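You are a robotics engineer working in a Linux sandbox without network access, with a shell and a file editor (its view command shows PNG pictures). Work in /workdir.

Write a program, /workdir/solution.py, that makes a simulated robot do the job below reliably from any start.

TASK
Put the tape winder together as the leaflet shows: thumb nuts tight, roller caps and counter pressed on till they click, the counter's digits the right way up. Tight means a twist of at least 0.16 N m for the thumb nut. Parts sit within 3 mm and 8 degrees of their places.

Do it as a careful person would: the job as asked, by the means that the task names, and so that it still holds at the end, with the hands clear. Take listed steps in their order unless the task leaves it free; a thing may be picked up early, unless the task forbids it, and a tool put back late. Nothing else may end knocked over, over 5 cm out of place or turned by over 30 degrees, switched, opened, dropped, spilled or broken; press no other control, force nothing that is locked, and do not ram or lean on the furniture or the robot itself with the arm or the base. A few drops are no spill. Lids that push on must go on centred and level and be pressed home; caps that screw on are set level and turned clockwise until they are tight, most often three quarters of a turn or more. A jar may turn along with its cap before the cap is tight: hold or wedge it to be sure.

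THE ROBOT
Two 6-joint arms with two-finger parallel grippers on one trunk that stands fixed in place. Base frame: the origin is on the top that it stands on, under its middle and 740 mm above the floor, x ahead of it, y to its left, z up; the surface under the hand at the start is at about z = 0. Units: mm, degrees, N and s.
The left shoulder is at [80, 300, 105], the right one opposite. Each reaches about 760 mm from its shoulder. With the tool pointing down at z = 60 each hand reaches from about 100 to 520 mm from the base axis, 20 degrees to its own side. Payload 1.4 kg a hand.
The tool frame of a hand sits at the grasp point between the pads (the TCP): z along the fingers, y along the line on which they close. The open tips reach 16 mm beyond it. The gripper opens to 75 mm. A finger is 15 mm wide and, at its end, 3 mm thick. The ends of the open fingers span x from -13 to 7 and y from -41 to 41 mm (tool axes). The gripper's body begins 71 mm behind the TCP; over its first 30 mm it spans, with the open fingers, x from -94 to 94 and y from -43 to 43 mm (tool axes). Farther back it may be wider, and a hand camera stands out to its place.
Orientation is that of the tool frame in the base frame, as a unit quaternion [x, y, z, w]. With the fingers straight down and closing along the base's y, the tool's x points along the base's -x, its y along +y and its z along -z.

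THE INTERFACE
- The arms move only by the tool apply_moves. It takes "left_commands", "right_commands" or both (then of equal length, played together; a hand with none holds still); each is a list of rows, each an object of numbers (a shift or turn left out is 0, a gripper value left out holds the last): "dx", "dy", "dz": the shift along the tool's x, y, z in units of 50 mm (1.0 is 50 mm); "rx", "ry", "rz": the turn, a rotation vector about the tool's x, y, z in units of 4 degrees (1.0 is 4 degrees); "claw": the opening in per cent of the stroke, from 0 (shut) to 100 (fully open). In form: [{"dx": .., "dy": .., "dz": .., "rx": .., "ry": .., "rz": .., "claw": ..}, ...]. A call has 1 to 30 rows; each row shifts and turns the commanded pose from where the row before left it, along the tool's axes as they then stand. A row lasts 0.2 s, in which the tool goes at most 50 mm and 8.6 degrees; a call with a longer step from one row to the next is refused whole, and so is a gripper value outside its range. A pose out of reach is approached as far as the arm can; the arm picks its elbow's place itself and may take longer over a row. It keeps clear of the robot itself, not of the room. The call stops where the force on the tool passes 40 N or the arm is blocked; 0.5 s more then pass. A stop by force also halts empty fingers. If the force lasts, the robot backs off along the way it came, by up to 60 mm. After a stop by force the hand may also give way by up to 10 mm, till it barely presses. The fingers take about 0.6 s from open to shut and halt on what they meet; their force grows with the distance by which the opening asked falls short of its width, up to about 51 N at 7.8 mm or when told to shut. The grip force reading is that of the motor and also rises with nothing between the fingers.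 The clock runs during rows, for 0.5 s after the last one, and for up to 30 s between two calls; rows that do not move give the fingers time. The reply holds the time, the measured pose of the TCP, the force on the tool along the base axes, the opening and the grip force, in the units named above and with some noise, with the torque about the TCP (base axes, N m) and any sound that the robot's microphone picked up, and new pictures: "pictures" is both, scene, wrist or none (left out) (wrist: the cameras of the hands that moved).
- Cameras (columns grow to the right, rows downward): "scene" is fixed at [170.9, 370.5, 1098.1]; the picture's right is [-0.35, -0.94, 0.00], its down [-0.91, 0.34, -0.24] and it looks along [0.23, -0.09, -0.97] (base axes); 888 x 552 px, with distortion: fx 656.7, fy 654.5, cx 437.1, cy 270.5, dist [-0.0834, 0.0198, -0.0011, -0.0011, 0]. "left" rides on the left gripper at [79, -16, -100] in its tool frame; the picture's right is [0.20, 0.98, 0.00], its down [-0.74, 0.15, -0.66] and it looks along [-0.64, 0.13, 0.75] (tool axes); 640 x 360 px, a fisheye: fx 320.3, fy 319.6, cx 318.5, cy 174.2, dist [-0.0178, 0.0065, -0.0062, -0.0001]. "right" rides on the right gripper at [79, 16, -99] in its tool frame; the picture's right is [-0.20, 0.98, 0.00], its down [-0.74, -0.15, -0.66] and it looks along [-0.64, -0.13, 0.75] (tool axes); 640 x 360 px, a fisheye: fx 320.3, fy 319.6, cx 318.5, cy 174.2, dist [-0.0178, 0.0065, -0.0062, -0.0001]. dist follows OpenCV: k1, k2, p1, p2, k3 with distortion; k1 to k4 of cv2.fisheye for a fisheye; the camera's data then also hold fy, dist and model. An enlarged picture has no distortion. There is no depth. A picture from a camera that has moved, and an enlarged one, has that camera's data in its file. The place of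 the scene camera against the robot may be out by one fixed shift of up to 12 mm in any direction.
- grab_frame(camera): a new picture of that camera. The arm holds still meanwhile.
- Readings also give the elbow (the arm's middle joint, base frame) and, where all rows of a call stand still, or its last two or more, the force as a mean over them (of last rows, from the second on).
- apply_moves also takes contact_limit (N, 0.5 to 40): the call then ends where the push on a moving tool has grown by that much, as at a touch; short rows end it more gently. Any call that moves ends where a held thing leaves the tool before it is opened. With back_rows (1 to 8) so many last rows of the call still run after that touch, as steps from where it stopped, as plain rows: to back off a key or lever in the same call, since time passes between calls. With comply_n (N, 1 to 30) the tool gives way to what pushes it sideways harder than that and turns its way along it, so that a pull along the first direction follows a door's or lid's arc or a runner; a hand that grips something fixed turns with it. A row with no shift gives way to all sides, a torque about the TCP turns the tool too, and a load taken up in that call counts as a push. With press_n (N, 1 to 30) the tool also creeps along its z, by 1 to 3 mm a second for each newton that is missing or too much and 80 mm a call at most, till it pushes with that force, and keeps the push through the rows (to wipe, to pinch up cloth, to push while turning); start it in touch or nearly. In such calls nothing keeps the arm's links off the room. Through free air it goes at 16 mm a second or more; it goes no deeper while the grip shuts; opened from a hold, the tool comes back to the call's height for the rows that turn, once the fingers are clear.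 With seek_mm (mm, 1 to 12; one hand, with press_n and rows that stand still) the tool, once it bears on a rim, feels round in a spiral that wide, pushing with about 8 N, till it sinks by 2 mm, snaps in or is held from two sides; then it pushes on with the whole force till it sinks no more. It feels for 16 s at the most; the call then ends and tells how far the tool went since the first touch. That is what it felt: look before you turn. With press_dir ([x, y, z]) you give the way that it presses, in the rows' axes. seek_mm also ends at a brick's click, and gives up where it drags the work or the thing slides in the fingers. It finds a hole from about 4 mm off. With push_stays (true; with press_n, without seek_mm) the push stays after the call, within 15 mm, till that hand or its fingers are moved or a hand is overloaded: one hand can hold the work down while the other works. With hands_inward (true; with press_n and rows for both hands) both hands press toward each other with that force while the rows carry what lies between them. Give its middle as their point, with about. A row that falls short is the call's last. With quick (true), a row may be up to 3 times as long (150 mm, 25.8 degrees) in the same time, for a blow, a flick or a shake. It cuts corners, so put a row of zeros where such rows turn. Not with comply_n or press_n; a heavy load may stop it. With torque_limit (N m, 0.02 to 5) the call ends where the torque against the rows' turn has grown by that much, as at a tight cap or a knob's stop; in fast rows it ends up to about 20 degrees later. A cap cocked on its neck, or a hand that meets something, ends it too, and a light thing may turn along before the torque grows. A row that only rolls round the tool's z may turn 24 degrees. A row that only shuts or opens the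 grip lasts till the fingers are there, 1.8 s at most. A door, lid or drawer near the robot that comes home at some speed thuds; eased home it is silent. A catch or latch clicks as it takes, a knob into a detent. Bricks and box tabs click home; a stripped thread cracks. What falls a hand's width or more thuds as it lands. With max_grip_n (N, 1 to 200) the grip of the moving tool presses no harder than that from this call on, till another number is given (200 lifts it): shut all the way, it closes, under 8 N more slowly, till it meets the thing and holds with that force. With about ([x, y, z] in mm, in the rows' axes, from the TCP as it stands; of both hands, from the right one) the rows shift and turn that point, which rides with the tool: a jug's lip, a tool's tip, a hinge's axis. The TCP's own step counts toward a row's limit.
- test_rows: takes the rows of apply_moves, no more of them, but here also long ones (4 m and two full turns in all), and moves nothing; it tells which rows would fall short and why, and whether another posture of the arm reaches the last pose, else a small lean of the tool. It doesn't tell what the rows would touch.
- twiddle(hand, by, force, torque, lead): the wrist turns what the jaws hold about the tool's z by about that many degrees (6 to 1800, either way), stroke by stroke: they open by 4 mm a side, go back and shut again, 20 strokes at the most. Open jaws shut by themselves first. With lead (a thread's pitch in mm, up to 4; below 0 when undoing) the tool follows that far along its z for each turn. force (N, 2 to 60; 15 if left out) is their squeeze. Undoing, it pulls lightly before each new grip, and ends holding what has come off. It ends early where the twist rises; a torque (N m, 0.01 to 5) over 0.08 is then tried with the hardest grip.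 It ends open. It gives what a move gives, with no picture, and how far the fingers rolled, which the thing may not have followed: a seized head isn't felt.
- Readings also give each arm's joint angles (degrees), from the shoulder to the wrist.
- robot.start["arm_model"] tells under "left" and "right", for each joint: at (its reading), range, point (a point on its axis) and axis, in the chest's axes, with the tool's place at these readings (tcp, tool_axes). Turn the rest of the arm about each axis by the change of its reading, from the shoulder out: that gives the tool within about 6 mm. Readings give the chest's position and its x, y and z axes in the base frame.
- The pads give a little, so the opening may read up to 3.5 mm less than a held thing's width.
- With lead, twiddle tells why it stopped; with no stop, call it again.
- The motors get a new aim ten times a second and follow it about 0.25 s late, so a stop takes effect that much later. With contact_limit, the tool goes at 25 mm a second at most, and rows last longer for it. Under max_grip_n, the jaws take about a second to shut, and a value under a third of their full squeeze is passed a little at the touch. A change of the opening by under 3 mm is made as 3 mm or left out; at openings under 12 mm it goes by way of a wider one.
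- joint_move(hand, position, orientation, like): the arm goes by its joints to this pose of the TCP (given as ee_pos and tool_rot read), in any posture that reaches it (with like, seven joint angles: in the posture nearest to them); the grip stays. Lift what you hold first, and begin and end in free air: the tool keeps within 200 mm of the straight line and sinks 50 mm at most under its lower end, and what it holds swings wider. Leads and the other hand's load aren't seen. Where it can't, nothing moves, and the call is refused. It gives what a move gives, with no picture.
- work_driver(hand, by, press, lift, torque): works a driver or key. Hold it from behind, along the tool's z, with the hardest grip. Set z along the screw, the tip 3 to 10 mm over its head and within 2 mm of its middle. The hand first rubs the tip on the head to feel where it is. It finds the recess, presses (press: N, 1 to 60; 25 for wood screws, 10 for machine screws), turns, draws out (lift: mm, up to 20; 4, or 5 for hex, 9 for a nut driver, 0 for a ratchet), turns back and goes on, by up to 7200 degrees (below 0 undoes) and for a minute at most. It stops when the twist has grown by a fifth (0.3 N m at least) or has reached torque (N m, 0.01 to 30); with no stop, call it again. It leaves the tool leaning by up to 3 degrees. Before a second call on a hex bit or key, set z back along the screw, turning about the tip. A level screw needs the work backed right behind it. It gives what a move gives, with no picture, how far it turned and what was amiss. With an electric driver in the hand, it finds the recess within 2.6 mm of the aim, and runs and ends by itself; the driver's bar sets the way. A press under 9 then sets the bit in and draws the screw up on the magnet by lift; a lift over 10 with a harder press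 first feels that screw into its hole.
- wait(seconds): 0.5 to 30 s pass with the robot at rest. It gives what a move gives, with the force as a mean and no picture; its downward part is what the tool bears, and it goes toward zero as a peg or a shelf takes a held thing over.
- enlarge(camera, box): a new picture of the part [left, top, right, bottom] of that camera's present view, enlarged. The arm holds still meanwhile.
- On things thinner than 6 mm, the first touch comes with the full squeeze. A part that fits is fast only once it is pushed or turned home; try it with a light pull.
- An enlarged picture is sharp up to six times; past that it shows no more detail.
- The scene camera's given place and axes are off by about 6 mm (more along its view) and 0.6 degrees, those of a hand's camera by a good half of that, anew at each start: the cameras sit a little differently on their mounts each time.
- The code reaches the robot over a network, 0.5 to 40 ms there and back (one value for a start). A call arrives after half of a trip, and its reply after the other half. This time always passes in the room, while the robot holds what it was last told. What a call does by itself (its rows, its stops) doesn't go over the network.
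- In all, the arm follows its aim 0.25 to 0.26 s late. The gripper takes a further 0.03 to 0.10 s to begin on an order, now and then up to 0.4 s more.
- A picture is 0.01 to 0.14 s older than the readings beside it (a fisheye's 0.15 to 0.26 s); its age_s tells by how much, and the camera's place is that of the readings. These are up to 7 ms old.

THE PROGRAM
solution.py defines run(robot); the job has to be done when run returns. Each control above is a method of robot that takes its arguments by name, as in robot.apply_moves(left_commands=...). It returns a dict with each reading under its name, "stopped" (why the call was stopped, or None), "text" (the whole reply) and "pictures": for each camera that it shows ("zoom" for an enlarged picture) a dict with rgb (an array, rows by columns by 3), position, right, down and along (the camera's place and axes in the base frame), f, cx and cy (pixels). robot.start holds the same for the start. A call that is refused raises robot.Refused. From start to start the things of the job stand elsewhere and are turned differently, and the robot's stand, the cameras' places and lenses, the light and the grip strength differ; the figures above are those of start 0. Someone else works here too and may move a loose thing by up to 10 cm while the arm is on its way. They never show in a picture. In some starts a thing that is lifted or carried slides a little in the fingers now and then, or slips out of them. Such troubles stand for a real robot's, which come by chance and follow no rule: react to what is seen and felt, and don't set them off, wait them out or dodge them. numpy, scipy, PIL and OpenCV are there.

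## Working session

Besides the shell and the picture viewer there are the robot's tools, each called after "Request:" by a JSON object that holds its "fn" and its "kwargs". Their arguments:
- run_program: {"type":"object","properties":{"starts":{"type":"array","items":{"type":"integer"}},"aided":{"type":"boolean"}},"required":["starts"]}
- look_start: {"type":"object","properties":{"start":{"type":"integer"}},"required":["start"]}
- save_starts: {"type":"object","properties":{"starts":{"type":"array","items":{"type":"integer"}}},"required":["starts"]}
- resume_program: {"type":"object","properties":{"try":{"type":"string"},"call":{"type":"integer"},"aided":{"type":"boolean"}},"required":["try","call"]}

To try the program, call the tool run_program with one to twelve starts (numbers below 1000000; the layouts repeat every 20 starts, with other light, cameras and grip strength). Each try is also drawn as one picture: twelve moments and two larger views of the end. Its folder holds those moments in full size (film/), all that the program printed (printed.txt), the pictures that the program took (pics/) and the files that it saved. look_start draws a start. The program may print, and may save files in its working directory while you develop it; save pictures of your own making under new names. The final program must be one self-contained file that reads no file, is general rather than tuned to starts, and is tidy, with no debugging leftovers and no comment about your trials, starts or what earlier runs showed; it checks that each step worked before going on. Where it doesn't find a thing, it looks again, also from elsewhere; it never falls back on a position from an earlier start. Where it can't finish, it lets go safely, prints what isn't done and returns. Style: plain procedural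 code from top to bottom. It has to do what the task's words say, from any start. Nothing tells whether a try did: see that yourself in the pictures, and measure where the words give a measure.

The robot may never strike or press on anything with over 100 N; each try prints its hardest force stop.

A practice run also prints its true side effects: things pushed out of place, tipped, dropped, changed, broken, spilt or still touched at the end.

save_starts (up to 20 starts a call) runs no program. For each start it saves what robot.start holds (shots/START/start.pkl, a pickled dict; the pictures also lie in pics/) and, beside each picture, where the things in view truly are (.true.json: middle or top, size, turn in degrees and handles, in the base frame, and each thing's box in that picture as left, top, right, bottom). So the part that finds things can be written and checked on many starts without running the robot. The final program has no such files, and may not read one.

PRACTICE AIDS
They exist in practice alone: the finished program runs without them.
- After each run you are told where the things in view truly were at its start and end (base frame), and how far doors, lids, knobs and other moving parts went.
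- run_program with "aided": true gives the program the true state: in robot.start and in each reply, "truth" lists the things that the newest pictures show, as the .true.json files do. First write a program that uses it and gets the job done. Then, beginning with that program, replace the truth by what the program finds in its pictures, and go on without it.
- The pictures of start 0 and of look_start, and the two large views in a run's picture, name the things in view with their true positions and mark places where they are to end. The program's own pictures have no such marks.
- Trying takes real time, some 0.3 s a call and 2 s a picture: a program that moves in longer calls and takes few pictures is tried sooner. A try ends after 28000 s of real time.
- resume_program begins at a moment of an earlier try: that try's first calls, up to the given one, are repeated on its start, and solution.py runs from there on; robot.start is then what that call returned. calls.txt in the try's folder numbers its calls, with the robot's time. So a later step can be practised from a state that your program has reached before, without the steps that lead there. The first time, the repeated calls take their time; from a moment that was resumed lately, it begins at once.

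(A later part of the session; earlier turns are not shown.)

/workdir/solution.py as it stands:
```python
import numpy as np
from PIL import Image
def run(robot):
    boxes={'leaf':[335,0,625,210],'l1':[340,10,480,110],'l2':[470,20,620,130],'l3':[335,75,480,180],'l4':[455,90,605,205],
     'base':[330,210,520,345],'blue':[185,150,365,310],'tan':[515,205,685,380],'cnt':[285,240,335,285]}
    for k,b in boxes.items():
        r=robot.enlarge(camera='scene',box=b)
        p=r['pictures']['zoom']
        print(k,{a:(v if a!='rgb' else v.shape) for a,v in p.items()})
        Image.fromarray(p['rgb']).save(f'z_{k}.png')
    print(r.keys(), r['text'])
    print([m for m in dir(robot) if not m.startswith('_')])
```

Request:
{"fn": "run_program", "kwargs": {"starts": [2], "aided": true}}

```text
start 2: the program ran to its end; ended at 2 s after 9 calls; force stops 0; side effects: none; picture: runs/003_start2/film.png
truly, at the start (base frame, mm): winder base middle [470.0, 282.0, 34.0], turned -138.0 degrees; lower flange middle [778.0, 445.0, 14.0], turned -135.0 degrees; lower flange middle [693.0, 361.0, 14.0], turned -135.0 degrees; full roll middle [701.0, 539.0, 14.0], turned -135.0 degrees; upper flange middle [375.0, 42.0, 12.0], turned -135.0 degrees; empty core middle [647.0, 484.0, 14.0], turned -135.0 degrees; crank flange middle [290.0, -42.0, 12.0], turned -135.0 degrees; guide roller middle [331.0, 120.0, 16.0], turned -135.0 degrees; guide roller middle [293.0, 82.0, 16.0], turned -135.0 degrees; guide roller middle [255.0, 44.0, 16.0], turned -135.0 degrees; thumb nut middle [170.0, 47.0, 13.0], turned 135.0 degrees; thumb nut middle [214.0, 3.0, 13.0], turned 135.0 degrees; roller cap middle [287.0, 164.0, 11.0], turned 135.0 degrees; roller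 cap middle [249.0, 126.0, 11.0], turned 135.0 degrees; roller cap middle [211.0, 88.0, 11.0], turned 135.0 degrees; counter middle [595.0, 433.0, 23.0], turned -135.0 degrees
truly, at the end (base frame, mm): winder base middle [470.0, 282.0, 34.0], turned -138.0 degrees; lower flange middle [778.0, 445.0, 14.0], turned -135.0 degrees; lower flange middle [693.0, 361.0, 14.0], turned -135.0 degrees; full roll middle [701.0, 539.0, 14.0], turned -135.0 degrees; upper flange middle [375.0, 42.0, 12.0], turned -135.0 degrees; empty core middle [647.0, 484.0, 14.0], turned -135.0 degrees; crank flange middle [290.0, -42.0, 12.0], turned -135.0 degrees; guide roller middle [331.0, 120.0, 16.0], turned -135.0 degrees; guide roller middle [293.0, 82.0, 16.0], turned -135.0 degrees; guide roller middle [255.0, 44.0, 16.0], turned -135.0 degrees; thumb nut middle [170.0, 47.0, 13.0], turned 135.0 degrees; thumb nut middle [214.0, 3.0, 13.0], turned 135.0 degrees; roller cap middle [287.0, 164.0, 11.0], turned 135.0 degrees; roller cap middle [249.0, 126.0, 11.0], turned 135.0 degrees; roller cap middle [211.0, 88.0, 11.0], turned 135.0 degrees; counter middle [595.0, 433.0, 23.0], turned -135.0 degrees
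ray([ 127.3,  484.1, 1131.1]), 'right': array([-0.5491, -0.8358,  0.    ]), 'down': array([-0.7839,  0.515 , -0.3468]), 'along': array([ 0.2899, -0.1904, -0.9379]), 'f': 1783.8, 'cx': 331.5, 'cy': 704.1, 'age_s': 0.112, 'rgb': (549, 888, 3)}
l1 {'position': array([ 127.3,  484.1, 1131.1]), 'right': array([-0.5491, -0.8358,  0.    ]), 'down': array([-0.7839,  0.515 , -0.3468]), 'along': array([ 0.2899, -0.1904, -0.9379]), 'f': 3738.9, 'cx': 590.0, 'cy': 1413.0, 'age_s': 0.125, 'rgb': (549, 888, 3)}
l2 {'position': array([ 127.3,  484.1, 1131.1]), 'right': array([-0.5491, -0.8358,  0.    ]), 'down': array([-0.7839,  0.515 , -0.3468]), 'along': array([ 0.2899, -0.1904, -0.9379]), 'f': 3375.0, 'cx': -84.4, 'cy': 1231.6, 'age_s': 0.115, 'rgb': (549, 888, 3)}
l3 {'position': array([ 127.3,  484.1, 1131.1]), 'right': array([-0.5491, -0.8358,  0.    ]), 'down': array([-0.7839,  0.515 , -0.3468]), 'along': array([ 0.2899, -0.1904, -0.9379]), 'f': 3605.3, 'cx': 597.5, 'cy': 1017.9, 'age_s': 0.105, 'rgb': (549, 888, 3)}
l4 {'position': array([ 127.3,  484.1, 1131.1]), 'right': array([-0.5491, -0.8358,  0.    ]), 'down': array([-0.7839,  0.515 , -0.3468]), 'along': array([ 0.2899, -0.1904, -0.9379]), 'f': 3280.2, 'cx': 3.9, 'cy': 857.6, 'age_s': 0.119, 'rgb': (549, 888, 3)}
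base {'position': array([ 127.3,  484.1, 1131.1]), 'right': array([-0.5491, -0.8358,  0.    ]), 'down': array([-0.7839,  0.515 , -0.3468]), 'along': array([ 0.2899, -0.1904, -0.9379]), 'f': 2830.5, 'cx': 492.9, 'cy': 245.9, 'age_s': 0.109, 'rgb': (549, 888, 3)}
blue {'position': array([ 127.3,  484.1, 1131.1]), 'right': array([-0.5491, -0.8358,  0.    ]), 'down': array([-0.7839,  0.515 , -0.3468]), 'along': array([ 0.2899, -0.1904, -0.9379]), 'f': 2365.7, 'cx': 997.1, 'cy': 413.4, 'age_s': 0.119, 'rgb': (549, 888, 3)}
tan {'position': array([ 127.3,  484.1, 1131.1]), 'right': array([-0.5491, -0.8358,  0.    ]), 'down': array([-0.7839,  0.515 , -0.3468]), 'along': array([ 0.2899, -0.1904, -0.9379]), 'f': 2159.7, 'cx': -64.6, 'cy': 205.0, 'age_s': 0.119, 'rgb': (549, 888, 3)}
cnt {'position': array([ 127.3,  484.1, 1131.1]), 'right': array([-0.5491, -0.8358,  0.    ]), 'down': array([-0.7839,  0.515 , -0.3468]), 'along': array([ 0.2899, -0.1904, -0.9379]), 'f': 8486.0, 'cx': 1989.2, 'cy': 371.8, 'age_s': 0.095, 'rgb': (549, 888, 3)}
dict_keys(['stopped', 'text', '12.13 times; it has an f, cx and cy of its own', 'truth', 'pictures']) 12.13 times; it has an f, cx and cy of its own
['Refused', 'start']
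```

```bash
cd /workdir; ls -R runs/003_start2 | head -60; cat runs/003_start2/calls.txt; cd runs/003_start2; python3 -c "
from PIL import Image
import glob
for nm,ks in (('a',['l1','l2','l3','l4']),('b',['base','blue','tan','cnt'])):
    W=Image.new('RGB',(1776,1098))
    for i,k in enumerate(ks):
        W.paste(Image.open(glob.glob(f'**/z_{k}.png',recursive=True)[0]),((i%2)*888,(i//2)*549))
    W.save(f'/workdir/pics/z{nm}.png')
"
```

```text
runs/003_start2:
calls.txt
film
film.png
pics
printed.txt
solution.py
z_base.png
z_blue.png
z_cnt.png
z_l1.png
z_l2.png
z_l3.png
z_l4.png
z_leaf.png
z_tan.png

runs/003_start2/film:
00_0s.png
01_0s.png
02_0s.png
03_0s.png
04_0s.png
05_0s.png
06_2s.png
07_2s.png
08_2s.png
09_2s.png
10_2s.png
11_2s.png

runs/003_start2/pics:
000_left.json
000_left.png
000_right.json
000_right.png
000_scene.json
000_scene.png
001_zoom.json
001_zoom.png
002_zoom.json
002_zoom.png
003_zoom.json
003_zoom.png
004_zoom.json
004_zoom.png
005_zoom.json
005_zoom.png
006_zoom.json
006_zoom.png
007_zoom.json
007_zoom.png
008_zoom.json
008_zoom.png
009_zoom.json
009_zoom.png
1 0.1 s enlarge
2 0.3 s enlarge
3 0.6 s enlarge
4 0.9 s enlarge
5 1.2 s enlarge
6 1.5 s enlarge
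7 1.8 s enlarge
8 2.1 s enlarge
9 2.4 s enlarge
```

View /workdir/pics/za.png

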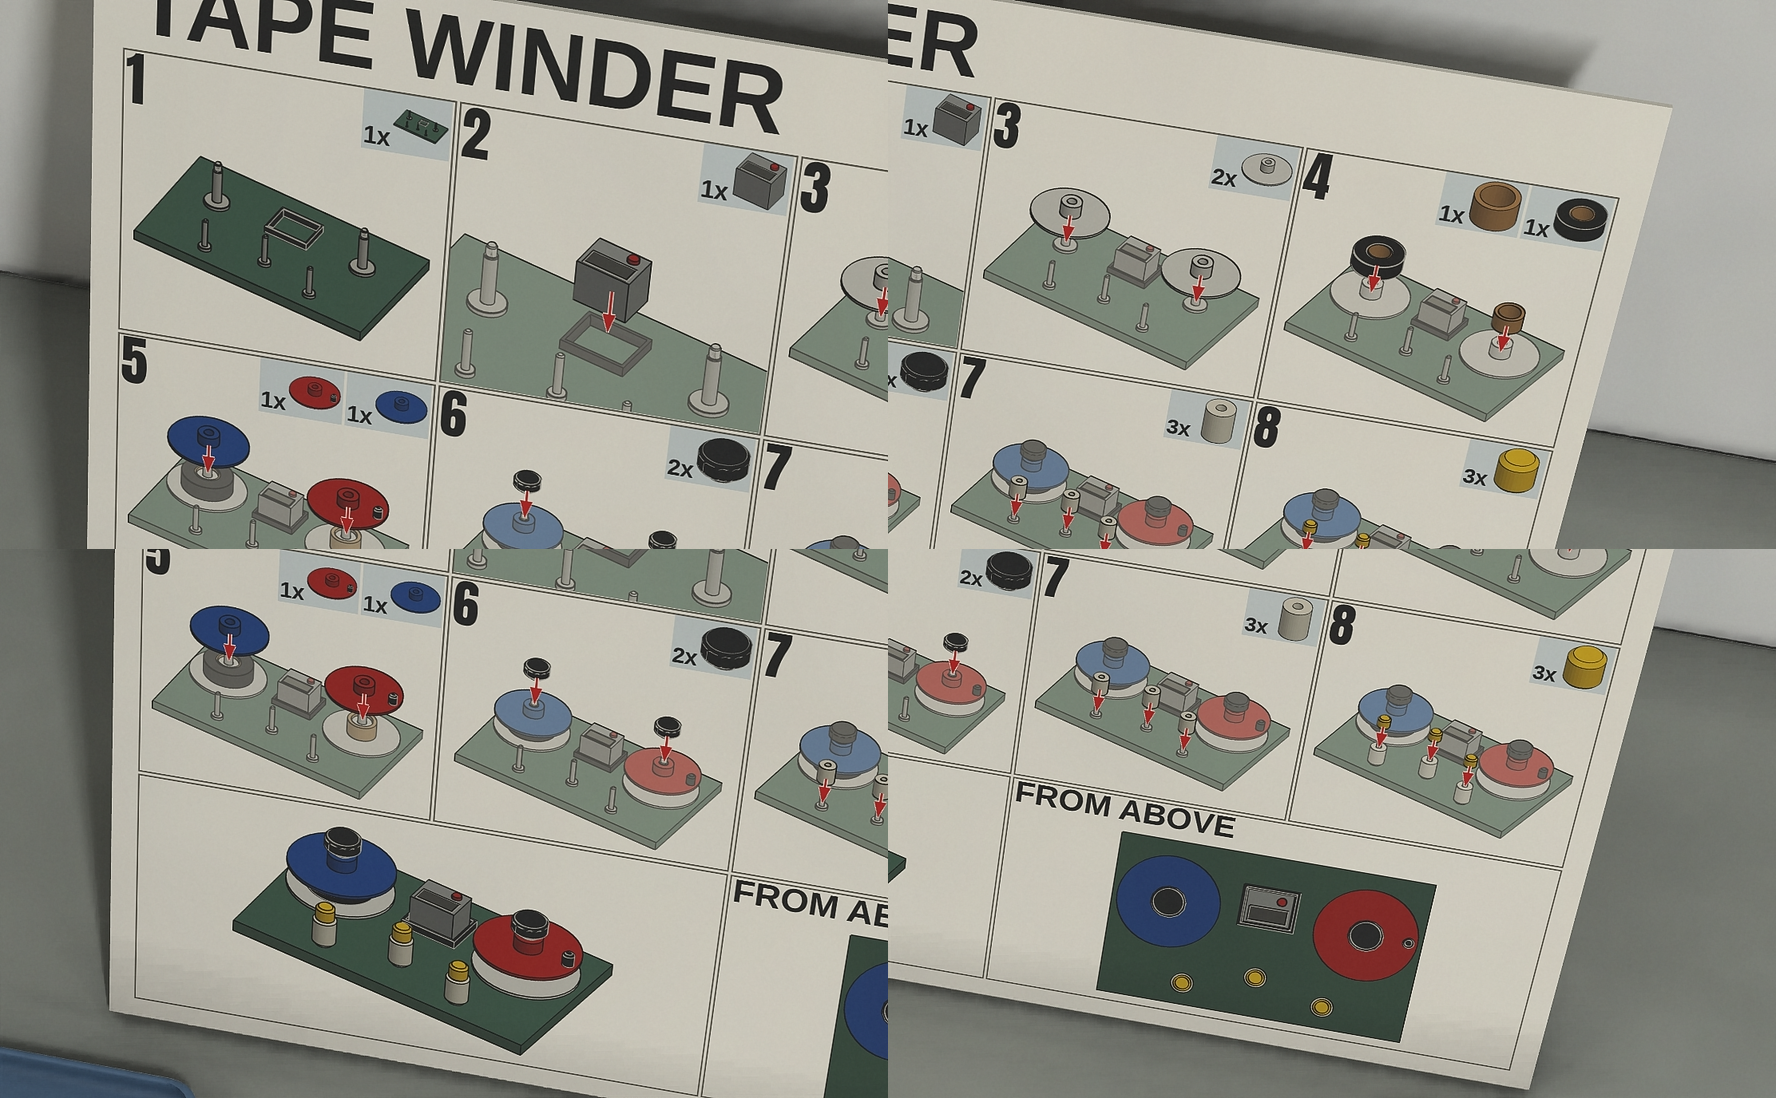

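View /workdir/pics/zb.png

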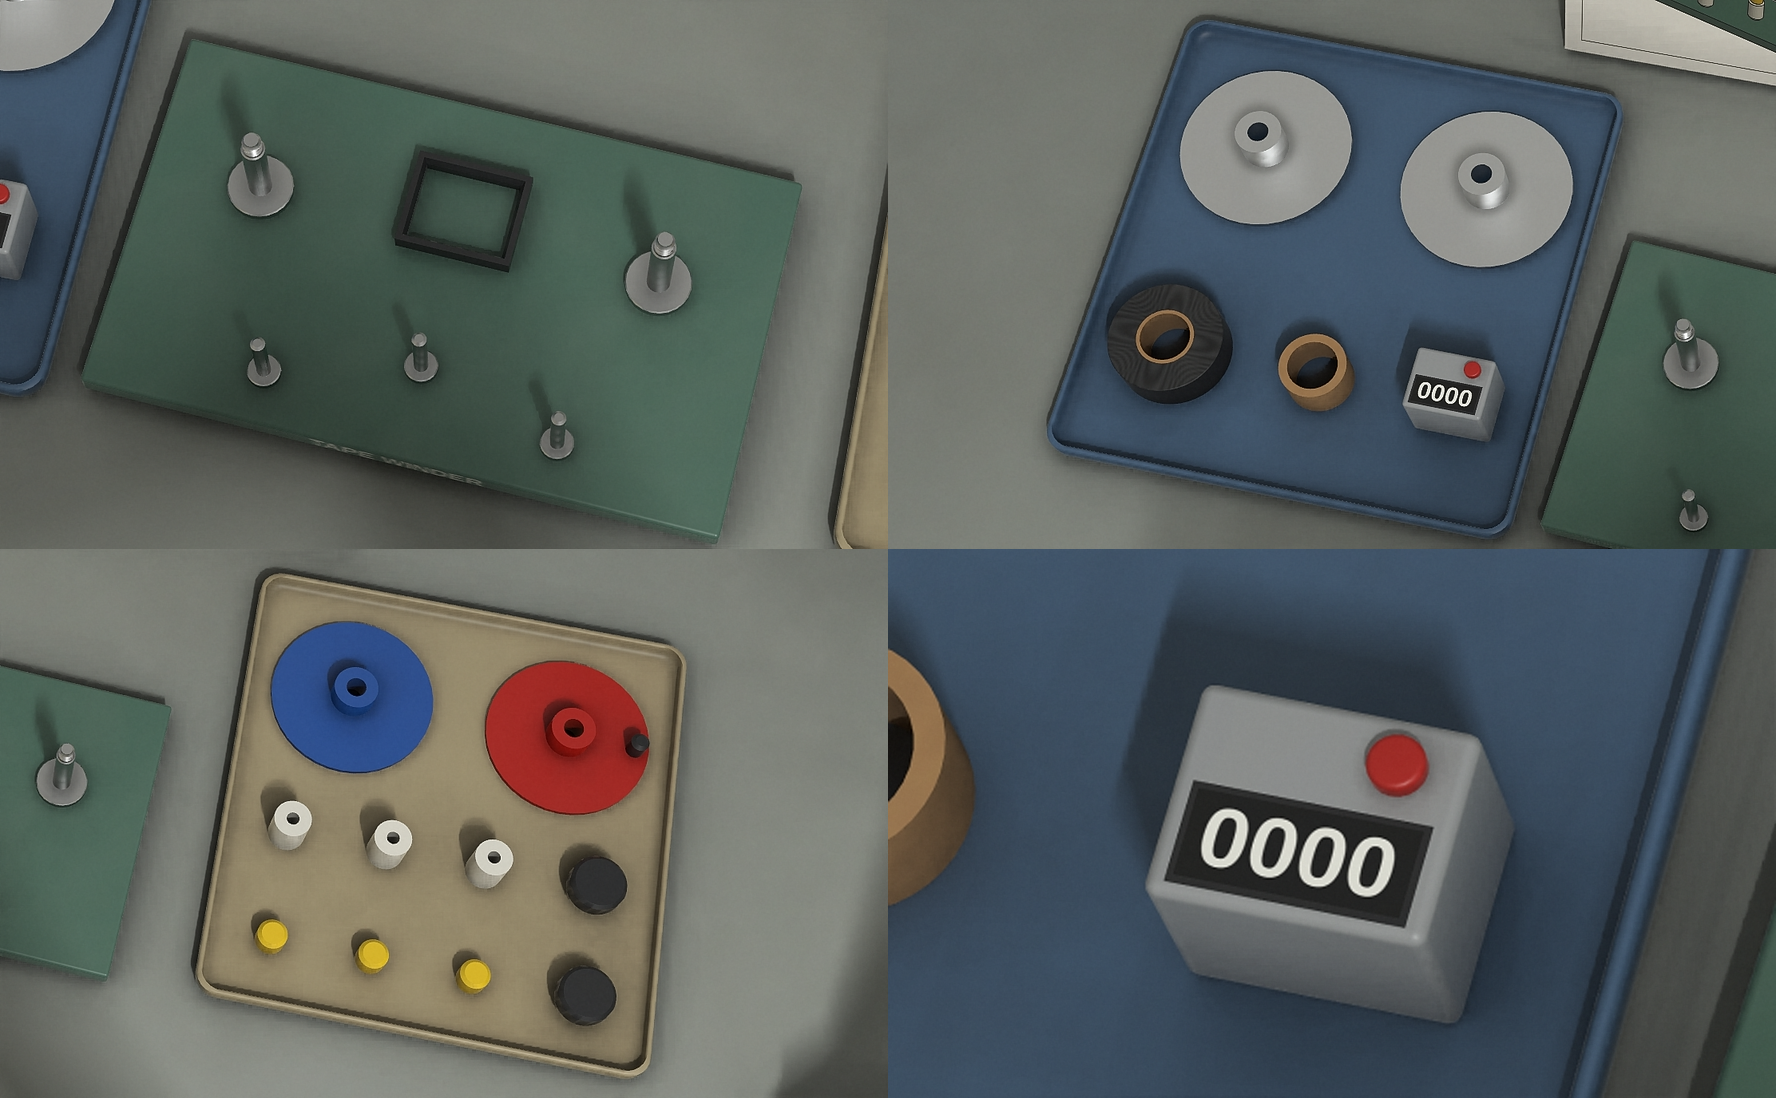

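```bash
cd /workdir
python3 - <<'E'
import json,pickle,numpy as np
np.set_printoptions(precision=2,suppress=True,linewidth=160)
S=set()
for s in range(20):
    t=json.load(open(f'shots/{s}/pics/000_scene.true.json'))['things']
    for x in t: S.add((x['name'],tuple(x['size']),tuple(x['foot_top_z']),tuple(k for k in x if k not in('name','centre','size','yaw','tilt','foot_top_z','box'))))
for x in sorted(S): print(x)
from scipy.spatial.transform import Rotation as Ro
for s in range(20):
    d=pickle.load(open(f'shots/{s}/start.pkl','rb'))
    m=d['arm_model']['left']
    # back to zero pose
    P=np.array(m['point']);A=np.array(m['axis']);q=np.radians(m['at'])
    R=np.eye(3);t=np.zeros(3);out=[]
    for i in range(7):
        if i==2: continue
        p=R@P[i]+t;a=R@A[i];a/=np.linalg.norm(a)
        out.append((p,a))
        dq=-q[i]+(np.pi/2 if i in(3,4,5) else 0)
        Q=Ro.from_rotvec(a*dq).as_matrix()
        t=Q@(t-p)+p;R=Q@R
    tcp=R@np.array(m['tcp'])+t
    if s<3:
        for o in out: print(o)
        print(R@np.array(m['tool_axes']).T)
    p=d['pictures']['left']
    Rt=Ro.from_quat(d['left_tool_rot']).as_matrix()
    print(s,tcp,Rt.T@(p['position']-np.array(d['left_ee_pos'])),Rt.T@p['along'],p['f'],p['fy'],p['cx'],p['cy'],p['dist']*100,p['rgb'].shape,d['pictures']['scene']['rgb'].shape,d['pictures']['scene']['f'])
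E
```

```text
('counter', (40.0, 32.0, 37.0), (4.0, 41.0), ())
('crank flange', (90.0, 90.0, 16.0), (4.0, 20.0), ())
('empty core', (34.0, 34.0, 20.0), (4.0, 24.0), ())
('full roll', (58.0, 58.0, 20.0), (4.0, 24.0), ())
('guide roller', (20.0, 20.0, 24.0), (4.0, 28.0), ())
('lower flange', (90.0, 90.0, 20.0), (4.0, 24.0), ())
('roller cap', (16.0, 16.0, 14.0), (4.0, 18.0), ())
('thumb nut', (30.0, 30.0, 18.0), (4.0, 22.0), ())
('upper flange', (90.0, 90.0, 16.0), (4.0, 20.0), ())
('winder base', (270.0, 160.0, 67.0), (0.0, 67.0), ())
(array([ 60. , 300. , -40.9]), array([ 0.,  0., -1.]))
(array([ 80.  , 299.98,  -0.  ]), array([0., 1., 0.]))
(array([ 79.93, 299.99, 264.01]), array([ 0.,  1., -0.]))
(array([324.91, 299.98, 324.06]), array([0., 1., 0.]))
(array([364.45, 300.04, 250.  ]), array([ 1., -0.,  0.]))
(array([324.96, 300.04, 214.76]), array([-0., -0.,  1.]))
[[-1. -0.  0.]
 [-0.  1.  0.]
 [-0.  0. -1.]]
0 [280.95 299.98  83.68] [ 79.92 -16.73 -98.26] [-0.64  0.13  0.75] 320.3 319.6 318.5 174.2 [-1.78  0.65 -0.62 -0.01] (360, 640, 3) (552, 888, 3) 656.7
(array([ 60. , 300. , -40.9]), array([ 0.,  0., -1.]))
(array([ 80.01, 299.94,   0.  ]), array([-0.,  1.,  0.]))
(array([ 80.02, 300.  , 264.02]), array([-0.,  1.,  0.]))
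(array([325.  , 300.04, 324.05]), array([-0.,  1., -0.]))
(array([364.53, 300.04, 249.98]), array([1., 0., 0.]))
(array([325.02, 300.04, 214.74]), array([0., 0., 1.]))
[[-1. -0. -0.]
 [-0.  1. -0.]
 [ 0. -0. -1.]]
1 [280.98 299.98  83.76] [ 78.36 -15.7  -98.17] [-0.64  0.13  0.75] 320.3 319.6 318.5 174.2 [-1.78  0.65 -0.62 -0.01] (360, 640, 3) (552, 888, 3) 692.0
(array([ 60. , 300. , -40.9]), array([ 0.,  0., -1.]))
(array([ 80.04, 299.99,   0.  ]), array([-0.,  1.,  0.]))
(array([ 80.04, 299.96, 264.03]), array([-0.,  1.,  0.]))
(array([325.02, 299.97, 324.  ]), array([-0.,  1., -0.]))
(array([364.51, 300.  , 250.02]), array([ 1.,  0., -0.]))
(array([325.02, 300.01, 214.79]), array([-0., -0.,  1.]))
[[-1. -0.  0.]
 [-0.  1.  0.]
 [ 0.  0. -1.]]
2 [280.99 300.05  83.8 ] [ 79.07 -17.12 -97.85] [-0.64  0.13  0.75] 320.3 319.6 318.5 174.2 [-1.78  0.65 -0.62 -0.01] (360, 640, 3) (552, 888, 3) 699.6
3 [281.04 299.95  83.76] [ 79.24 -15.68 -98.24] [-0.64  0.13  0.75] 320.3 319.6 318.5 174.2 [-1.78  0.65 -0.62 -0.01] (360, 640, 3) (552, 888, 3) 665.8
4 [280.98 300.04  83.75] [ 79.42 -16.63 -98.42] [-0.64  0.13  0.75] 320.3 319.6 318.5 174.2 [-1.78  0.65 -0.62 -0.01] (360, 640, 3) (552, 888, 3) 608.4
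5 [280.93 300.    83.73] [ 79.75 -16.47 -98.19] [-0.64  0.13  0.75] 320.3 319.6 318.5 174.2 [-1.78  0.65 -0.62 -0.01] (360, 640, 3) (552, 888, 3) 620.3
6 [280.97 300.01  83.72] [ 79.52 -16.93 -98.29] [-0.64  0.13  0.75] 320.3 319.6 318.5 174.2 [-1.78  0.65 -0.62 -0.01] (360, 640, 3) (552, 888, 3) 661.8
7 [280.98 299.99  83.75] [ 78.99 -17.21 -98.14] [-0.64  0.13  0.75] 320.3 319.6 318.5 174.2 [-1.78  0.65 -0.62 -0.01] (360, 640, 3) (552, 888, 3) 699.6
8 [281.01 300.02  83.7 ] [ 79.86 -16.67 -98.22] [-0.64  0.13  0.75] 320.3 319.6 318.5 174.2 [-1.78  0.65 -0.62 -0.01] (360, 640, 3) (552, 888, 3) 699.6
9 [280.97 299.98  83.72] [ 76.68 -16.52 -95.31] [-0.64  0.13  0.75] 320.3 319.6 318.5 174.2 [-1.78  0.65 -0.62 -0.01] (360, 640, 3) (552, 888, 3) 615.4
10 [280.94 300.03  83.74] [ 79.07 -17.26 -98.2 ] [-0.64  0.14  0.75] 320.3 319.6 318.5 174.2 [-1.78  0.65 -0.62 -0.01] (360, 640, 3) (552, 888, 3) 699.6
11 [280.99 299.89  83.67] [ 78.5  -17.1  -98.02] [-0.64  0.13  0.75] 320.3 319.6 318.5 174.2 [-1.78  0.65 -0.62 -0.01] (360, 640, 3) (552, 888, 3) 673.6
12 [280.99 299.99  83.71] [ 78.72 -16.33 -98.36] [-0.64  0.13  0.75] 320.3 319.6 318.5 174.2 [-1.78  0.65 -0.62 -0.01] (360, 640, 3) (552, 888, 3) 579.1
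13 [281.04 300.04  83.71] [ 79.3  -17.05 -98.09] [-0.64  0.13  0.75] 320.3 319.6 318.5 174.2 [-1.78  0.65 -0.62 -0.01] (360, 640, 3) (552, 888, 3) 699.6
14 [281.01 299.95  83.67] [ 78.06 -16.17 -98.28] [-0.64  0.13  0.76] 320.3 319.6 318.5 174.2 [-1.78  0.65 -0.62 -0.01] (360, 640, 3) (552, 888, 3) 625.2
15 [280.93 300.05  83.74] [ 78.24 -15.58 -98.22] [-0.64  0.13  0.75] 320.3 319.6 318.5 174.2 [-1.78  0.65 -0.62 -0.01] (360, 640, 3) (552, 888, 3) 699.6
16 [281.03 299.97  83.75] [ 78.25 -15.87 -98.28] [-0.65  0.13  0.75] 320.3 319.6 318.5 174.2 [-1.78  0.65 -0.62 -0.01] (360, 640, 3) (552, 888, 3) 649.0
17 [281.02 299.96  83.75] [ 78.09 -16.68 -97.83] [-0.64  0.13  0.75] 320.3 319.6 318.5 174.2 [-1.78  0.65 -0.62 -0.01] (360, 640, 3) (552, 888, 3) 669.7
18 [281.04 300.09  83.76] [ 78.36 -15.9  -98.63] [-0.64  0.13  0.76] 320.3 319.6 318.5 174.2 [-1.78  0.65 -0.62 -0.01] (360, 640, 3) (552, 888, 3) 699.6
19 [280.96 300.03  83.71] [ 78.71 -15.73 -98.18] [-0.64  0.13  0.75] 320.3 319.6 318.5 174.2 [-1.78  0.65 -0.62 -0.01] (360, 640, 3) (552, 888, 3) 699.6
```

```bash
cd /workdir; mkdir -p dev; cat > dev/kin.py <<'E'
import numpy as np
from scipy.spatial.transform import Rotation as Ro
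def rx(a): c,s=np.cos(a),np.sin(a); return np.array([[1,0,0],[0,c,-s],[0,s,c]])
def ry(a): c,s=np.cos(a),np.sin(a); return np.array([[c,0,s],[0,1,0],[-s,0,c]])
def rz(a): c,s=np.cos(a),np.sin(a); return np.array([[c,-s,0],[s,c,0],[0,0,1]])
DOWN=np.diag([-1.,1,-1])
LO=np.array([-148,-88,2,-88,2,-118.]);HI=np.array([173,118,175,88,178,118.])
def fk(q):
    q=np.radians(np.array(q)-[0,0,90,90,90,0])
    R=rz(-q[0]);p=np.array([60,300,105.1])+R@[20,0,0]
    R=R@ry(q[1]);p=p+R@[0,0,264]
    R=R@ry(q[2]);p=p+R@[245,0,60]
    R=R@ry(q[3]);p=p+R@[0,0,-74]
    R=R@rx(q[4])@rz(q[5]);p=p+R@[-44,0,-166.3]
    return p,R@DOWN
def ik(p,R):
    Rw=R@DOWN
    w=p-Rw@[-44,0,-166.3]
    q1=-np.arctan2(w[1]-300,w[0]-60)
    M=rz(q1)@Rw
    a,b,c=Ro.from_matrix(M).as_euler('YXZ')
    v=rz(q1)@(w-[60,300,105.1])-[20,0,0]-ry(a)@[0,0,-74]
    d=np.hypot(v[0],v[2]);L=np.hypot(245,60)
    if d>264+L: return None
    q2=np.arctan2(v[0],v[2])-np.arccos((264**2+d*d-L*L)/(2*264*d))
    q3=np.pi-np.arccos((264**2+L*L-d*d)/(2*264*L))-np.arctan2(245,60)
    return np.degrees([q1,q2,q3,a-q2-q3,b,c])+[0,0,90,90,90,0]
def ok(q,m=0): return q is not None and (q>LO+m).all() and (q<HI-m).all()
def tool(yaw,tilt,side=0): return rz(np.radians(yaw))@rx(np.radians(side))@ry(-np.radians(tilt))@DOWN
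E
python3 - <<'E'
import sys;sys.path.insert(0,'/workdir/dev')
from kin import *
np.set_printoptions(precision=1,suppress=True,linewidth=160)
q=[0.52, 24.95,78.12, 77.27, 89.41, 0.64];p,R=fk(q);print(p,Ro.from_matrix(R).as_quat(),ik(p,R))
for tilt in (-40,-20,0,10,20,30,35,40,45,50,60,70):
    out=[]
    for yaw in (0,30,60,90,110):
        best=0
        for r in range(300,800,2):
            if ok(ik(np.array([60+r,300,18.]),tool(yaw,tilt)),1): best=r
        out.append(best)
    print(tilt,out,'cam h',round(-79*np.sin(np.radians(tilt))+98*np.cos(np.radians(tilt))))
print('side tilt')
for side in (0,10,20,30,40,45,50,60):
  for tilt in (0,-20,20):
    out=[]
    for yaw in (0,30,60,75,90,105,115):
        best=0
        for r in range(300,800,2):
            if ok(ik(np.array([60+r,300,10.]),tool(yaw,tilt,-side)),1): best=r
        out.append(best)
    print(side,tilt,out)
E
```

```text
[398.1 294.7 107.5] [-0.  1. -0. -0.] [ 0.5 24.9 78.1 77.3 89.4  0.6]
-40 [0, 0, 336, 480, 566] cam h 126
-20 [352, 370, 424, 500, 550] cam h 119
0 [464, 470, 486, 506, 522] cam h 98
10 [510, 510, 510, 506, 502] cam h 83
20 [552, 546, 532, 504, 476] cam h 65
30 [598, 586, 552, 498, 0] cam h 45
35 [620, 604, 562, 494, 0] cam h 35
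40 [640, 624, 572, 488, 0] cam h 24
45 [662, 642, 582, 480, 0] cam h 13
50 [682, 660, 592, 468, 0] cam h 2
60 [716, 692, 614, 0, 0] cam h -19
70 [744, 720, 636, 0, 0] cam h -41
side tilt
0 0 [468, 474, 488, 498, 510, 522, 528]
0 -20 [358, 376, 428, 464, 502, 540, 562]
0 20 [556, 550, 534, 522, 508, 488, 0]
10 0 [466, 494, 526, 542, 556, 566, 572]
10 -20 [354, 398, 470, 508, 544, 580, 600]
10 20 [554, 572, 572, 566, 556, 542, 0]
20 0 [464, 514, 562, 582, 598, 608, 612]
20 -20 [346, 418, 504, 544, 584, 618, 636]
20 20 [554, 592, 610, 608, 600, 584, 0]
30 0 [458, 530, 596, 622, 642, 650, 650]
30 -20 [332, 432, 534, 580, 622, 656, 672]
30 20 [552, 614, 646, 650, 644, 626, 0]
40 0 [446, 546, 630, 660, 680, 688, 688]
40 -20 [306, 444, 562, 614, 656, 688, 704]
40 20 [550, 632, 680, 688, 684, 666, 0]
45 0 [438, 554, 646, 678, 698, 706, 704]
45 -20 [0, 446, 576, 630, 672, 704, 718]
45 20 [548, 642, 696, 706, 702, 684, 0]
50 0 [426, 562, 660, 694, 714, 722, 720]
50 -20 [0, 448, 590, 644, 688, 718, 730]
50 20 [546, 650, 710, 720, 718, 702, 0]
60 0 [384, 576, 686, 720, 742, 748, 746]
60 -20 [0, 444, 616, 670, 712, 740, 752]
60 20 [544, 666, 732, 746, 746, 730, 710]
```

```bash
cd /workdir; cat > dev/lib0.py <<'E'
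import pickle,time
np.set_printoptions(precision=2,suppress=True,linewidth=180)
S={};LOG=[]
def pose(r): return np.array(r['left_ee_pos']),Ro.from_quat(r['left_tool_rot']).as_matrix()
def qq(r): return np.delete(np.array(r['left_joint angles']),2)
def call(robot,rows,**k):
    r=robot.apply_moves(left_commands=rows,**k);S['r']=r
    return r
def rows_to(p0,R0,p,R,step=30,turn=6,n=None):
    rv=Ro.from_matrix(R0.T@R).as_rotvec()
    n=n or max(1,int(np.ceil(max(np.linalg.norm(p-p0)/step,np.degrees(np.linalg.norm(rv))/turn))))
    rows=[]
    for i in range(n):
        Ri=R0@Ro.from_rotvec(rv*i/n).as_matrix()
        d=Ri.T@(p-p0)/n/50;w=np.degrees(rv)/n/4
        rows.append(dict(dx=d[0],dy=d[1],dz=d[2],rx=w[0],ry=w[1],rz=w[2]))
    return [{k:float(v) for k,v in x.items()} for x in rows]
def go(robot,p,R,still=0,step=30,n=None,**k):
    p=np.array(p,float)
    rows=rows_to(S['p'],S['R'],p,R,step=step,n=n)+[{'dx':0}]*still
    while len(rows)>30: call(robot,rows[:30]);rows=rows[30:]
    r=call(robot,rows,**k);S['p'],S['R']=p,R
    return r
def show(tag,r=None):
    r=r or S['r'];p,R=pose(r)
    print(tag,'t',r['t'],'p',p,'e',p-S['p'],'er',np.degrees(Ro.from_matrix(R@S['R'].T).as_rotvec()),'F',r['left_contact_force'],'T',r['left_wrist_torque'],'g',r['left_finger_gap'],r['left_finger_force'],r['stopped'] or '')
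def keep(tag,pic,r=None):
    LOG.append(dict(tag=tag,pic=pic,r={k:v for k,v in (r or S['r']).items() if k!='pictures'}))
def dump(): pickle.dump(LOG,open('log.pkl','wb'))
E
cat > dev/e1.py <<'E'
def run(robot):
    S['r']=robot.start;S['p'],S['R']=pose(robot.start)
    for i in range(2): call(robot,[{'dx':0}]);show('zero')
    go(robot,S['p']+[0,0,60],S['R']);show('up')
    r=go(robot,[380,330,170],tool(0,0));show('a');print(r['text'])
    for i in range(2): call(robot,[{'dx':0}]);show('zero')
    for ax in range(3):
        for s in [1]*6+[-1]*8:
            d=np.zeros(3);d[ax]=s
            go(robot,S['p']+d,S['R']);show(f'{ax} {s}')
    for p,y,t in [([380,330,170],0,0),([440,300,150],0,10),([440,300,110],-45,0),([420,260,110],45,0),([500,330,120],0,20),([400,280,130],80,0),([400,330,130],-80,0),([360,230,100],0,0),([350,300,240],0,-10),
        ([300,110,150],-40,0),([240,70,90],-40,0),([400,330,200],20,10),([560,420,150],15,30)]:
        go(robot,p,tool(y,t),still=2);show('view')
        keep('v',robot.grab_frame(camera='left')['pictures']['left'])
    dump()
E
cat dev/kin.py dev/lib0.py dev/e1.py > solution.py
```

```text
(no output)
```

Request:
{"fn": "run_program", "kwargs": {"starts": [0], "aided": true}}

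```text
start 0: the program ran to its end; ended at 71 s after 74 calls; force stops 0; side effects: none; picture: runs/004_start0/film.png
truly, at the start (base frame, mm): winder base middle [438.0, 298.0, 34.0], turned -131.0 degrees; lower flange middle [778.0, 445.0, 14.0], turned -135.0 degrees; lower flange middle [693.0, 361.0, 14.0], turned -135.0 degrees; full roll middle [701.0, 539.0, 14.0], turned -135.0 degrees; upper flange middle [375.0, 42.0, 12.0], turned -135.0 degrees; empty core middle [647.0, 484.0, 14.0], turned -135.0 degrees; crank flange middle [290.0, -42.0, 12.0], turned -135.0 degrees; guide roller middle [331.0, 120.0, 16.0], turned -135.0 degrees; guide roller middle [293.0, 82.0, 16.0], turned -135.0 degrees; guide roller middle [255.0, 44.0, 16.0], turned -135.0 degrees; thumb nut middle [170.0, 47.0, 13.0], turned 135.0 degrees; thumb nut middle [214.0, 3.0, 13.0], turned 135.0 degrees; roller cap middle [287.0, 164.0, 11.0], turned 135.0 degrees; roller cap middle [249.0, 126.0, 11.0], turned 135.0 degrees; roller cap middle [211.0, 88.0, 11.0], turned 135.0 degrees; counter middle [595.0, 433.0, 23.0], turned -135.0 degrees
truly, at the end (base frame, mm): winder base middle [438.0, 298.0, 34.0], turned -131.0 degrees; lower flange middle [778.0, 445.0, 14.0], turned -135.0 degrees; lower flange middle [693.0, 361.0, 14.0], turned -135.0 degrees; full roll middle [701.0, 539.0, 14.0], turned -135.0 degrees; upper flange middle [388.0, 76.0, 12.0], turned -133.0 degrees; empty core middle [647.0, 484.0, 14.0], turned -135.0 degrees; crank flange middle [306.0, -12.0, 12.0], turned -133.0 degrees; guide roller middle [334.0, 190.0, 16.0], turned -131.0 degrees; guide roller middle [312.0, 142.0, 16.0], turned -104.0 degrees; guide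 roller middle [267.0, 73.0, 16.0], turned -133.0 degrees; thumb nut middle [182.0, 74.0, 13.0], turned 137.0 degrees; thumb nut middle [228.0, 31.0, 13.0], turned 137.0 degrees; roller cap middle [295.0, 195.0, 11.0], turned 137.0 degrees; roller cap middle [258.0, 155.0, 11.0], turned 137.0 degrees; roller cap middle [222.0, 116.0, 11.0], turned 138.0 degrees; counter middle [595.0, 433.0, 23.0], turned -135.0 degrees
4 329.3 152.4] e [ 18.4   1.3 -20.6] er [-0.11 -4.13  0.  ] F [1.5, 1.5, -0.1] T [-0.03, -0.25, -0.02] g 74.9 0.1 
2 -1 t 31.7 p [396.4 329.3 152.4] e [ 18.4   1.3 -19.6] er [-0.11 -4.13  0.  ] F [1.0, 0.2, -0.1] T [0.02, -0.28, -0.02] g 74.9 0.0 
2 -1 t 32.4 p [396.2 329.3 152.2] e [ 18.2   1.3 -18.8] er [-0.11 -4.01  0.  ] F [2.4, 0.8, 0.7] T [0.03, -0.24, -0.04] g 74.9 0.1 
2 -1 t 33.1 p [394.2 329.  150.2] e [ 16.2   1.  -19.8] er [-0.11 -3.44  0.  ] F [2.2, 0.1, 0.0] T [-0.02, -0.21, 0.01] g 74.9 0.2 
2 -1 t 33.9 p [393.7 329.2 149.9] e [ 15.7   1.2 -19.1] er [-0.11 -3.32  0.  ] F [5.1, -0.2, 0.8] T [-0.03, -0.2, -0.01] g 74.9 0.0 
2 -1 t 34.6 p [392.1 328.9 147.6] e [ 14.1   0.9 -20.4] er [-0.23 -2.75  0.  ] F [4.2, 0.6, 0.5] T [0.02, -0.2, 0.02] g 74.9 0.0 
view t 35.7 p [392.9 330.1 148.7] e [ 12.9   0.1 -21.3] er [-0.11 -3.09  0.11] F [-2.3, -0.6, -2.3] T [0.01, -0.26, 0.0] g 74.9 0.0 
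view t 37.2 p [435.7 300.7 135.4] e [ -4.3   0.7 -14.6] er [-0.21  0.37 -0.25] F [-4.7, 0.5, -1.6] T [-0.04, 0.03, -0.02] g 74.9 0.0 
view t 39.7 p [442.3 300.2  99.1] e [  2.3   0.2 -10.9] er [-0.45 -1.68  0.55] F [-0.1, 0.4, 1.1] T [-0.05, 0.0, 0.02] g 74.9 0.0 
view t 43.6 p [419.2 258.3  91.8] e [ -0.8  -1.7 -18.2] er [-0.24  0.89 -0.69] F [3.4, 0.2, 0.4] T [0.01, 0.02, -0.02] g 74.9 0.2 
view t 46.4 p [497.1 329.2 107.7] e [ -2.9  -0.8 -12.3] er [ 0.41 -0.28  0.31] F [0.0, -1.0, 1.1] T [0.01, 0.04, 0.02] g 74.9 0.2 
view t 50.1 p [402.4 281.7 110.2] e [  2.4   1.7 -19.8] er [ 0.82  0.09 -0.55] F [3.7, 0.2, 0.3] T [0.04, 0.01, -0.01] g 74.9 0.0 
view t 56.4 p [398.1 330.8 111.8] e [ -1.9   0.8 -18.2] er [0.24 1.   0.3 ] F [3.0, 0.8, 0.5] T [0.0, 0.06, -0.01] g 74.9 0.0 
view t 60.1 p [360.  230.3  83.8] e [  0.    0.3 -16.2] er [ 0.11  0.46 -0.34] F [2.7, 0.0, -0.1] T [0.02, 0.05, -0.01] g 74.9 0.2 
view t 61.2 p [371.6 260.5 146.2] e [ 21.6 -39.5 -93.8] er [ -0.14 -10.8   -0.33] F [-1.5, -0.2, -2.4] T [0.01, -0.37, 0.05] g 74.9 0.0 
view t 63.9 p [311.2  71.6  58.2] e [ 11.2 -38.4 -91.8] er [-0.63 -5.75  0.3 ] F [-1.3, 2.9, 0.1] T [-0.02, 0.01, 0.04] g 74.9 0.1 
view t 65.6 p [287.8  48.9  29.5] e [ 47.8 -21.1 -60.5] er [  4.83 -14.97  -1.87] F [2.0, -3.6, 21.6] T [1.02, -0.48, -0.05] g 74.9 0.0 
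view t 68.7 p [408.4 291.3 115.4] e [  8.4 -38.7 -84.6] er [ 0.76 -5.97 -0.81] F [-1.9, -0.1, -0.7] T [0.06, -0.01, -0.03] g 74.9 0.0 
view t 71.0 p [569.  380.   83.1] e [  9.  -40.  -66.9] er [ 0.11 -5.32  0.08] F [-3.4, -2.1, -1.6] T [-0.01, 0.01, 0.04] g 74.9 0.0
```

```bash
cd /workdir; cut -c1-150 runs/004_start0/printed.txt | head -52
```

```text
zero t 0.8 p [398.1 294.3 107.5] e [ 0.  -0.3  0. ] er [0. 0. 0.] F [-0.2, 0.5, -0.2] T [-0.02, 0.0, -0.01] g 74.9 0.1 
zero t 1.5 p [398.1 294.3 107.5] e [ 0.  -0.3  0. ] er [0. 0. 0.] F [-0.1, 0.0, 0.1] T [0.01, -0.03, -0.03] g 74.9 0.1 
up t 2.4 p [421.7 293.7 151. ] e [ 23.6  -0.9 -16.5] er [-0.11 -6.65 -0.08] F [-4.3, -0.4, -3.9] T [0.01, -0.46, 0.03] g 74.9 0.1 
a t 3.3 p [398.  328.2 149.2] e [ 18.   -1.8 -20.8] er [-0.11 -3.55  0.11] F [1.0, -1.1, 0.1] T [-0.01, -0.25, 0.0] g 74.9 0.1 
t: 3.3
left_ee_pos: [398.0, 328.2, 149.2]
left_tool_rot: [-0.001, 1.0, -0.001, 0.031]
left_contact_force: [1.0, -1.1, 0.1]
left_wrist_torque: [-0.01, -0.25, 0.0]
left_finger_gap: 74.9
left_finger_force: 0.1
left_joint angles: [-4.4, 22.1, 0.0, 72.1, 82.3, 89.6, -4.3]
left_elbow: [179.0, 309.1, 350.0]
right_ee_pos: [300.5, -242.8, 125.4]
right_tool_rot: [0.0, 1.0, 0.004, -0.006]
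right_contact_force: [-0.3, -0.4, -1.0]
right_wrist_torque: [-0.03, 0.0, 0.01]
right_finger_gap: 74.9
right_finger_force: 0.1
right_joint angles: [11.1, 4.5, 0.0, 100.0, 76.1, 89.5, 11.2]
right_elbow: [100.0, -292.2, 368.0]
left joints allow a turn about the tool's z of: [120.0, -130.0]
chest position: [-0.1, 0.1, 105.1]
chest axes: [[1.0, 0.0, 0.0], [0.0, 1.0, 0.0], [0.0, 0.0, 1.0]]
zero t 4.0 p [398.  328.1 149.2] e [ 18.   -1.9 -20.8] er [-0.23 -3.55  0.11] F [2.8, 0.2, 0.3] T [-0.03, -0.3, 0.01] g 74.9 0.0 
zero t 4.7 p [398.  328.1 149.2] e [ 18.   -1.9 -20.8] er [-0.23 -3.55  0.11] F [2.2, -0.6, 1.3] T [0.01, -0.26, 0.03] g 74.9 0.0 
0 1 t 5.4 p [397.9 328.2 149.1] e [ 16.9  -1.8 -20.9] er [-0.23 -3.55  0.11] F [1.9, -0.5, 0.0] T [0.02, -0.27, 0.02] g 74.9 0.0 
0 1 t 6.1 p [397.9 328.1 149. ] e [ 15.9  -1.9 -21. ] er [-0.23 -3.55  0.11] F [0.8, 0.0, -1.8] T [0.0, -0.26, -0.04] g 74.9 0.1 
0 1 t 6.8 p [397.9 328.3 148.7] e [ 14.9  -1.7 -21.3] er [-0.23 -3.55  0.11] F [-3.4, -0.8, -3.0] T [-0.03, -0.25, 0.02] g 74.9 0.0 
0 1 t 7.5 p [398.8 328.  149.7] e [ 14.8  -2.  -20.3] er [-0.11 -3.9   0.11] F [-5.7, -0.9, -4.3] T [0.0, -0.28, 0.0] g 74.9 0.1 
0 1 t 8.3 p [399.1 328.  150.1] e [ 14.1  -2.  -19.9] er [-0.11 -4.01  0.11] F [-2.6, -0.4, -2.9] T [0.01, -0.29, -0.01] g 74.9 0.1 
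0 1 t 9.0 p [400.5 328.3 151.5] e [ 14.5  -1.7 -18.5] er [-0.11 -4.36  0.11] F [-3.9, -1.4, -3.8] T [-0.03, -0.28, 0.02] g 74.9 0.0 
0 -1 t 9.7 p [400.5 328.3 151.7] e [ 15.5  -1.7 -18.3] er [-0.11 -4.36  0.11] F [-2.5, 0.1, -3.0] T [0.0, -0.3, 0.01] g 74.9 0.1 
0 -1 t 10.4 p [400.6 328.6 151.8] e [ 16.6  -1.4 -18.2] er [-0.11 -4.36  0.11] F [0.5, -1.2, -0.5] T [-0.01, -0.28, 0.03] g 74.9 0.0 
0 -1 t 11.1 p [400.5 328.6 151.9] e [ 17.5  -1.4 -18.1] er [-0.11 -4.36  0.11] F [2.0, -0.5, -0.2] T [0.02, -0.25, 0.06] g 74.9 0.0 
0 -1 t 11.8 p [400.5 328.6 151.8] e [ 18.5  -1.4 -18.2] er [-0.11 -4.36  0.11] F [1.2, -1.4, 0.1] T [-0.02, -0.3, 0.0] g 74.9 0.0 
0 -1 t 12.5 p [399.1 328.6 150.6] e [ 18.1  -1.4 -19.4] er [-0.11 -4.01  0.11] F [2.5, -0.3, 0.3] T [0.0, -0.26, 0.01] g 74.9 0.1 
0 -1 t 13.2 p [399.1 328.6 150.7] e [ 19.1  -1.4 -19.3] er [-0.11 -4.01  0.11] F [3.4, 0.1, 0.7] T [0.0, -0.26, 0.05] g 74.9 0.0 
0 -1 t 13.9 p [396.1 328.5 148.9] e [ 17.1  -1.5 -21.1] er [-0.23 -3.44  0.11] F [3.9, -0.6, 1.5] T [0.0, -0.25, 0.03] g 74.9 0.0 
0 -1 t 14.7 p [394.5 328.9 148.7] e [ 16.5  -1.1 -21.3] er [-0.23 -3.32  0.11] F [6.0, 0.7, 0.8] T [0.01, -0.21, -0.03] g 74.9 0.1 
1 1 t 15.4 p [394.6 329.8 149.4] e [ 16.6  -1.2 -20.6] er [-0.11 -3.32  0.11] F [3.2, 0.3, 0.7] T [-0.03, -0.24, 0.02] g 74.9 0.0 
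1 1 t 16.1 p [394.1 330.4 148.6] e [ 16.1  -1.6 -21.4] er [-0.23 -3.21  0.11] F [3.8, 0.2, 0.7] T [0.0, -0.23, 0.02] g 74.9 0.0 
1 1 t 16.8 p [393.9 331.2 148.8] e [ 15.9  -1.8 -21.2] er [-0.11 -3.21  0.23] F [2.5, 0.3, -0.5] T [0.0, -0.21, 0.01] g 74.9 0.1 
1 1 t 17.5 p [393.7 332.3 148.8] e [ 15.7  -1.7 -21.2] er [-0.11 -3.21  0.23] F [1.4, -0.4, -0.3] T [-0.03, -0.23, 0.02] g 74.9 0.0 
1 1 t 18.2 p [393.7 333.6 148.7] e [ 15.7  -1.4 -21.3] er [-0.11 -3.21  0.23] F [3.1, 0.1, 1.4] T [0.0, -0.24, 0.01] g 74.9 0.1 
1 1 t 18.9 p [393.6 333.6 148.7] e [ 15.6  -2.4 -21.3] er [-0.11 -3.21  0.23] F [1.7, 0.2, -0.1] T [0.0, -0.24, 0.0] g 74.9 0.1 
1 -1 t 19.6 p [393.6 333.6 148.7] e [ 15.6  -1.4 -21.3] er [-0.11 -3.21  0.23] F [2.7, -0.5, 0.5] T [0.01, -0.22, 0.07] g 74.9 0.1 
1 -1 t 20.3 p [393.5 333.4 148.7] e [ 15.5  -0.6 -21.3] er [-0.11 -3.21  0.23] F [1.0, -0.2, -0.3] T [0.0, -0.23, 0.0] g 74.9 0.0 
1 -1 t 21.1 p [393.9 332.9 149. ] e [ 15.9  -0.1 -21. ] er [-0.11 -3.21  0.11] F [2.9, 0.5, -0.4] T [-0.01, -0.26, -0.01] g 74.9 0.0 
1 -1 t 21.8 p [393.8 332.5 148.9] e [ 15.8   0.5 -21.1] er [-0.11 -3.21  0.  ] F [2.3, 1.3, -0.2] T [0.01, -0.25, 0.0] g 74.9 0.0 
1 -1 t 22.5 p [393.3 331.7 149. ] e [ 15.3   0.7 -21. ] er [-0.11 -3.21  0.  ] F [1.7, 1.5, -0.2] T [-0.05, -0.28, 0.0] g 74.9 0.1 
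1 -1 t 23.2 p [393.3 331.5 148.9] e [ 15.3   1.5 -21.1] er [-0.11 -3.09  0.  ] F [3.1, 0.9, 0.6] T [0.0, -0.18, -0.03] g 74.9 0.0 
```

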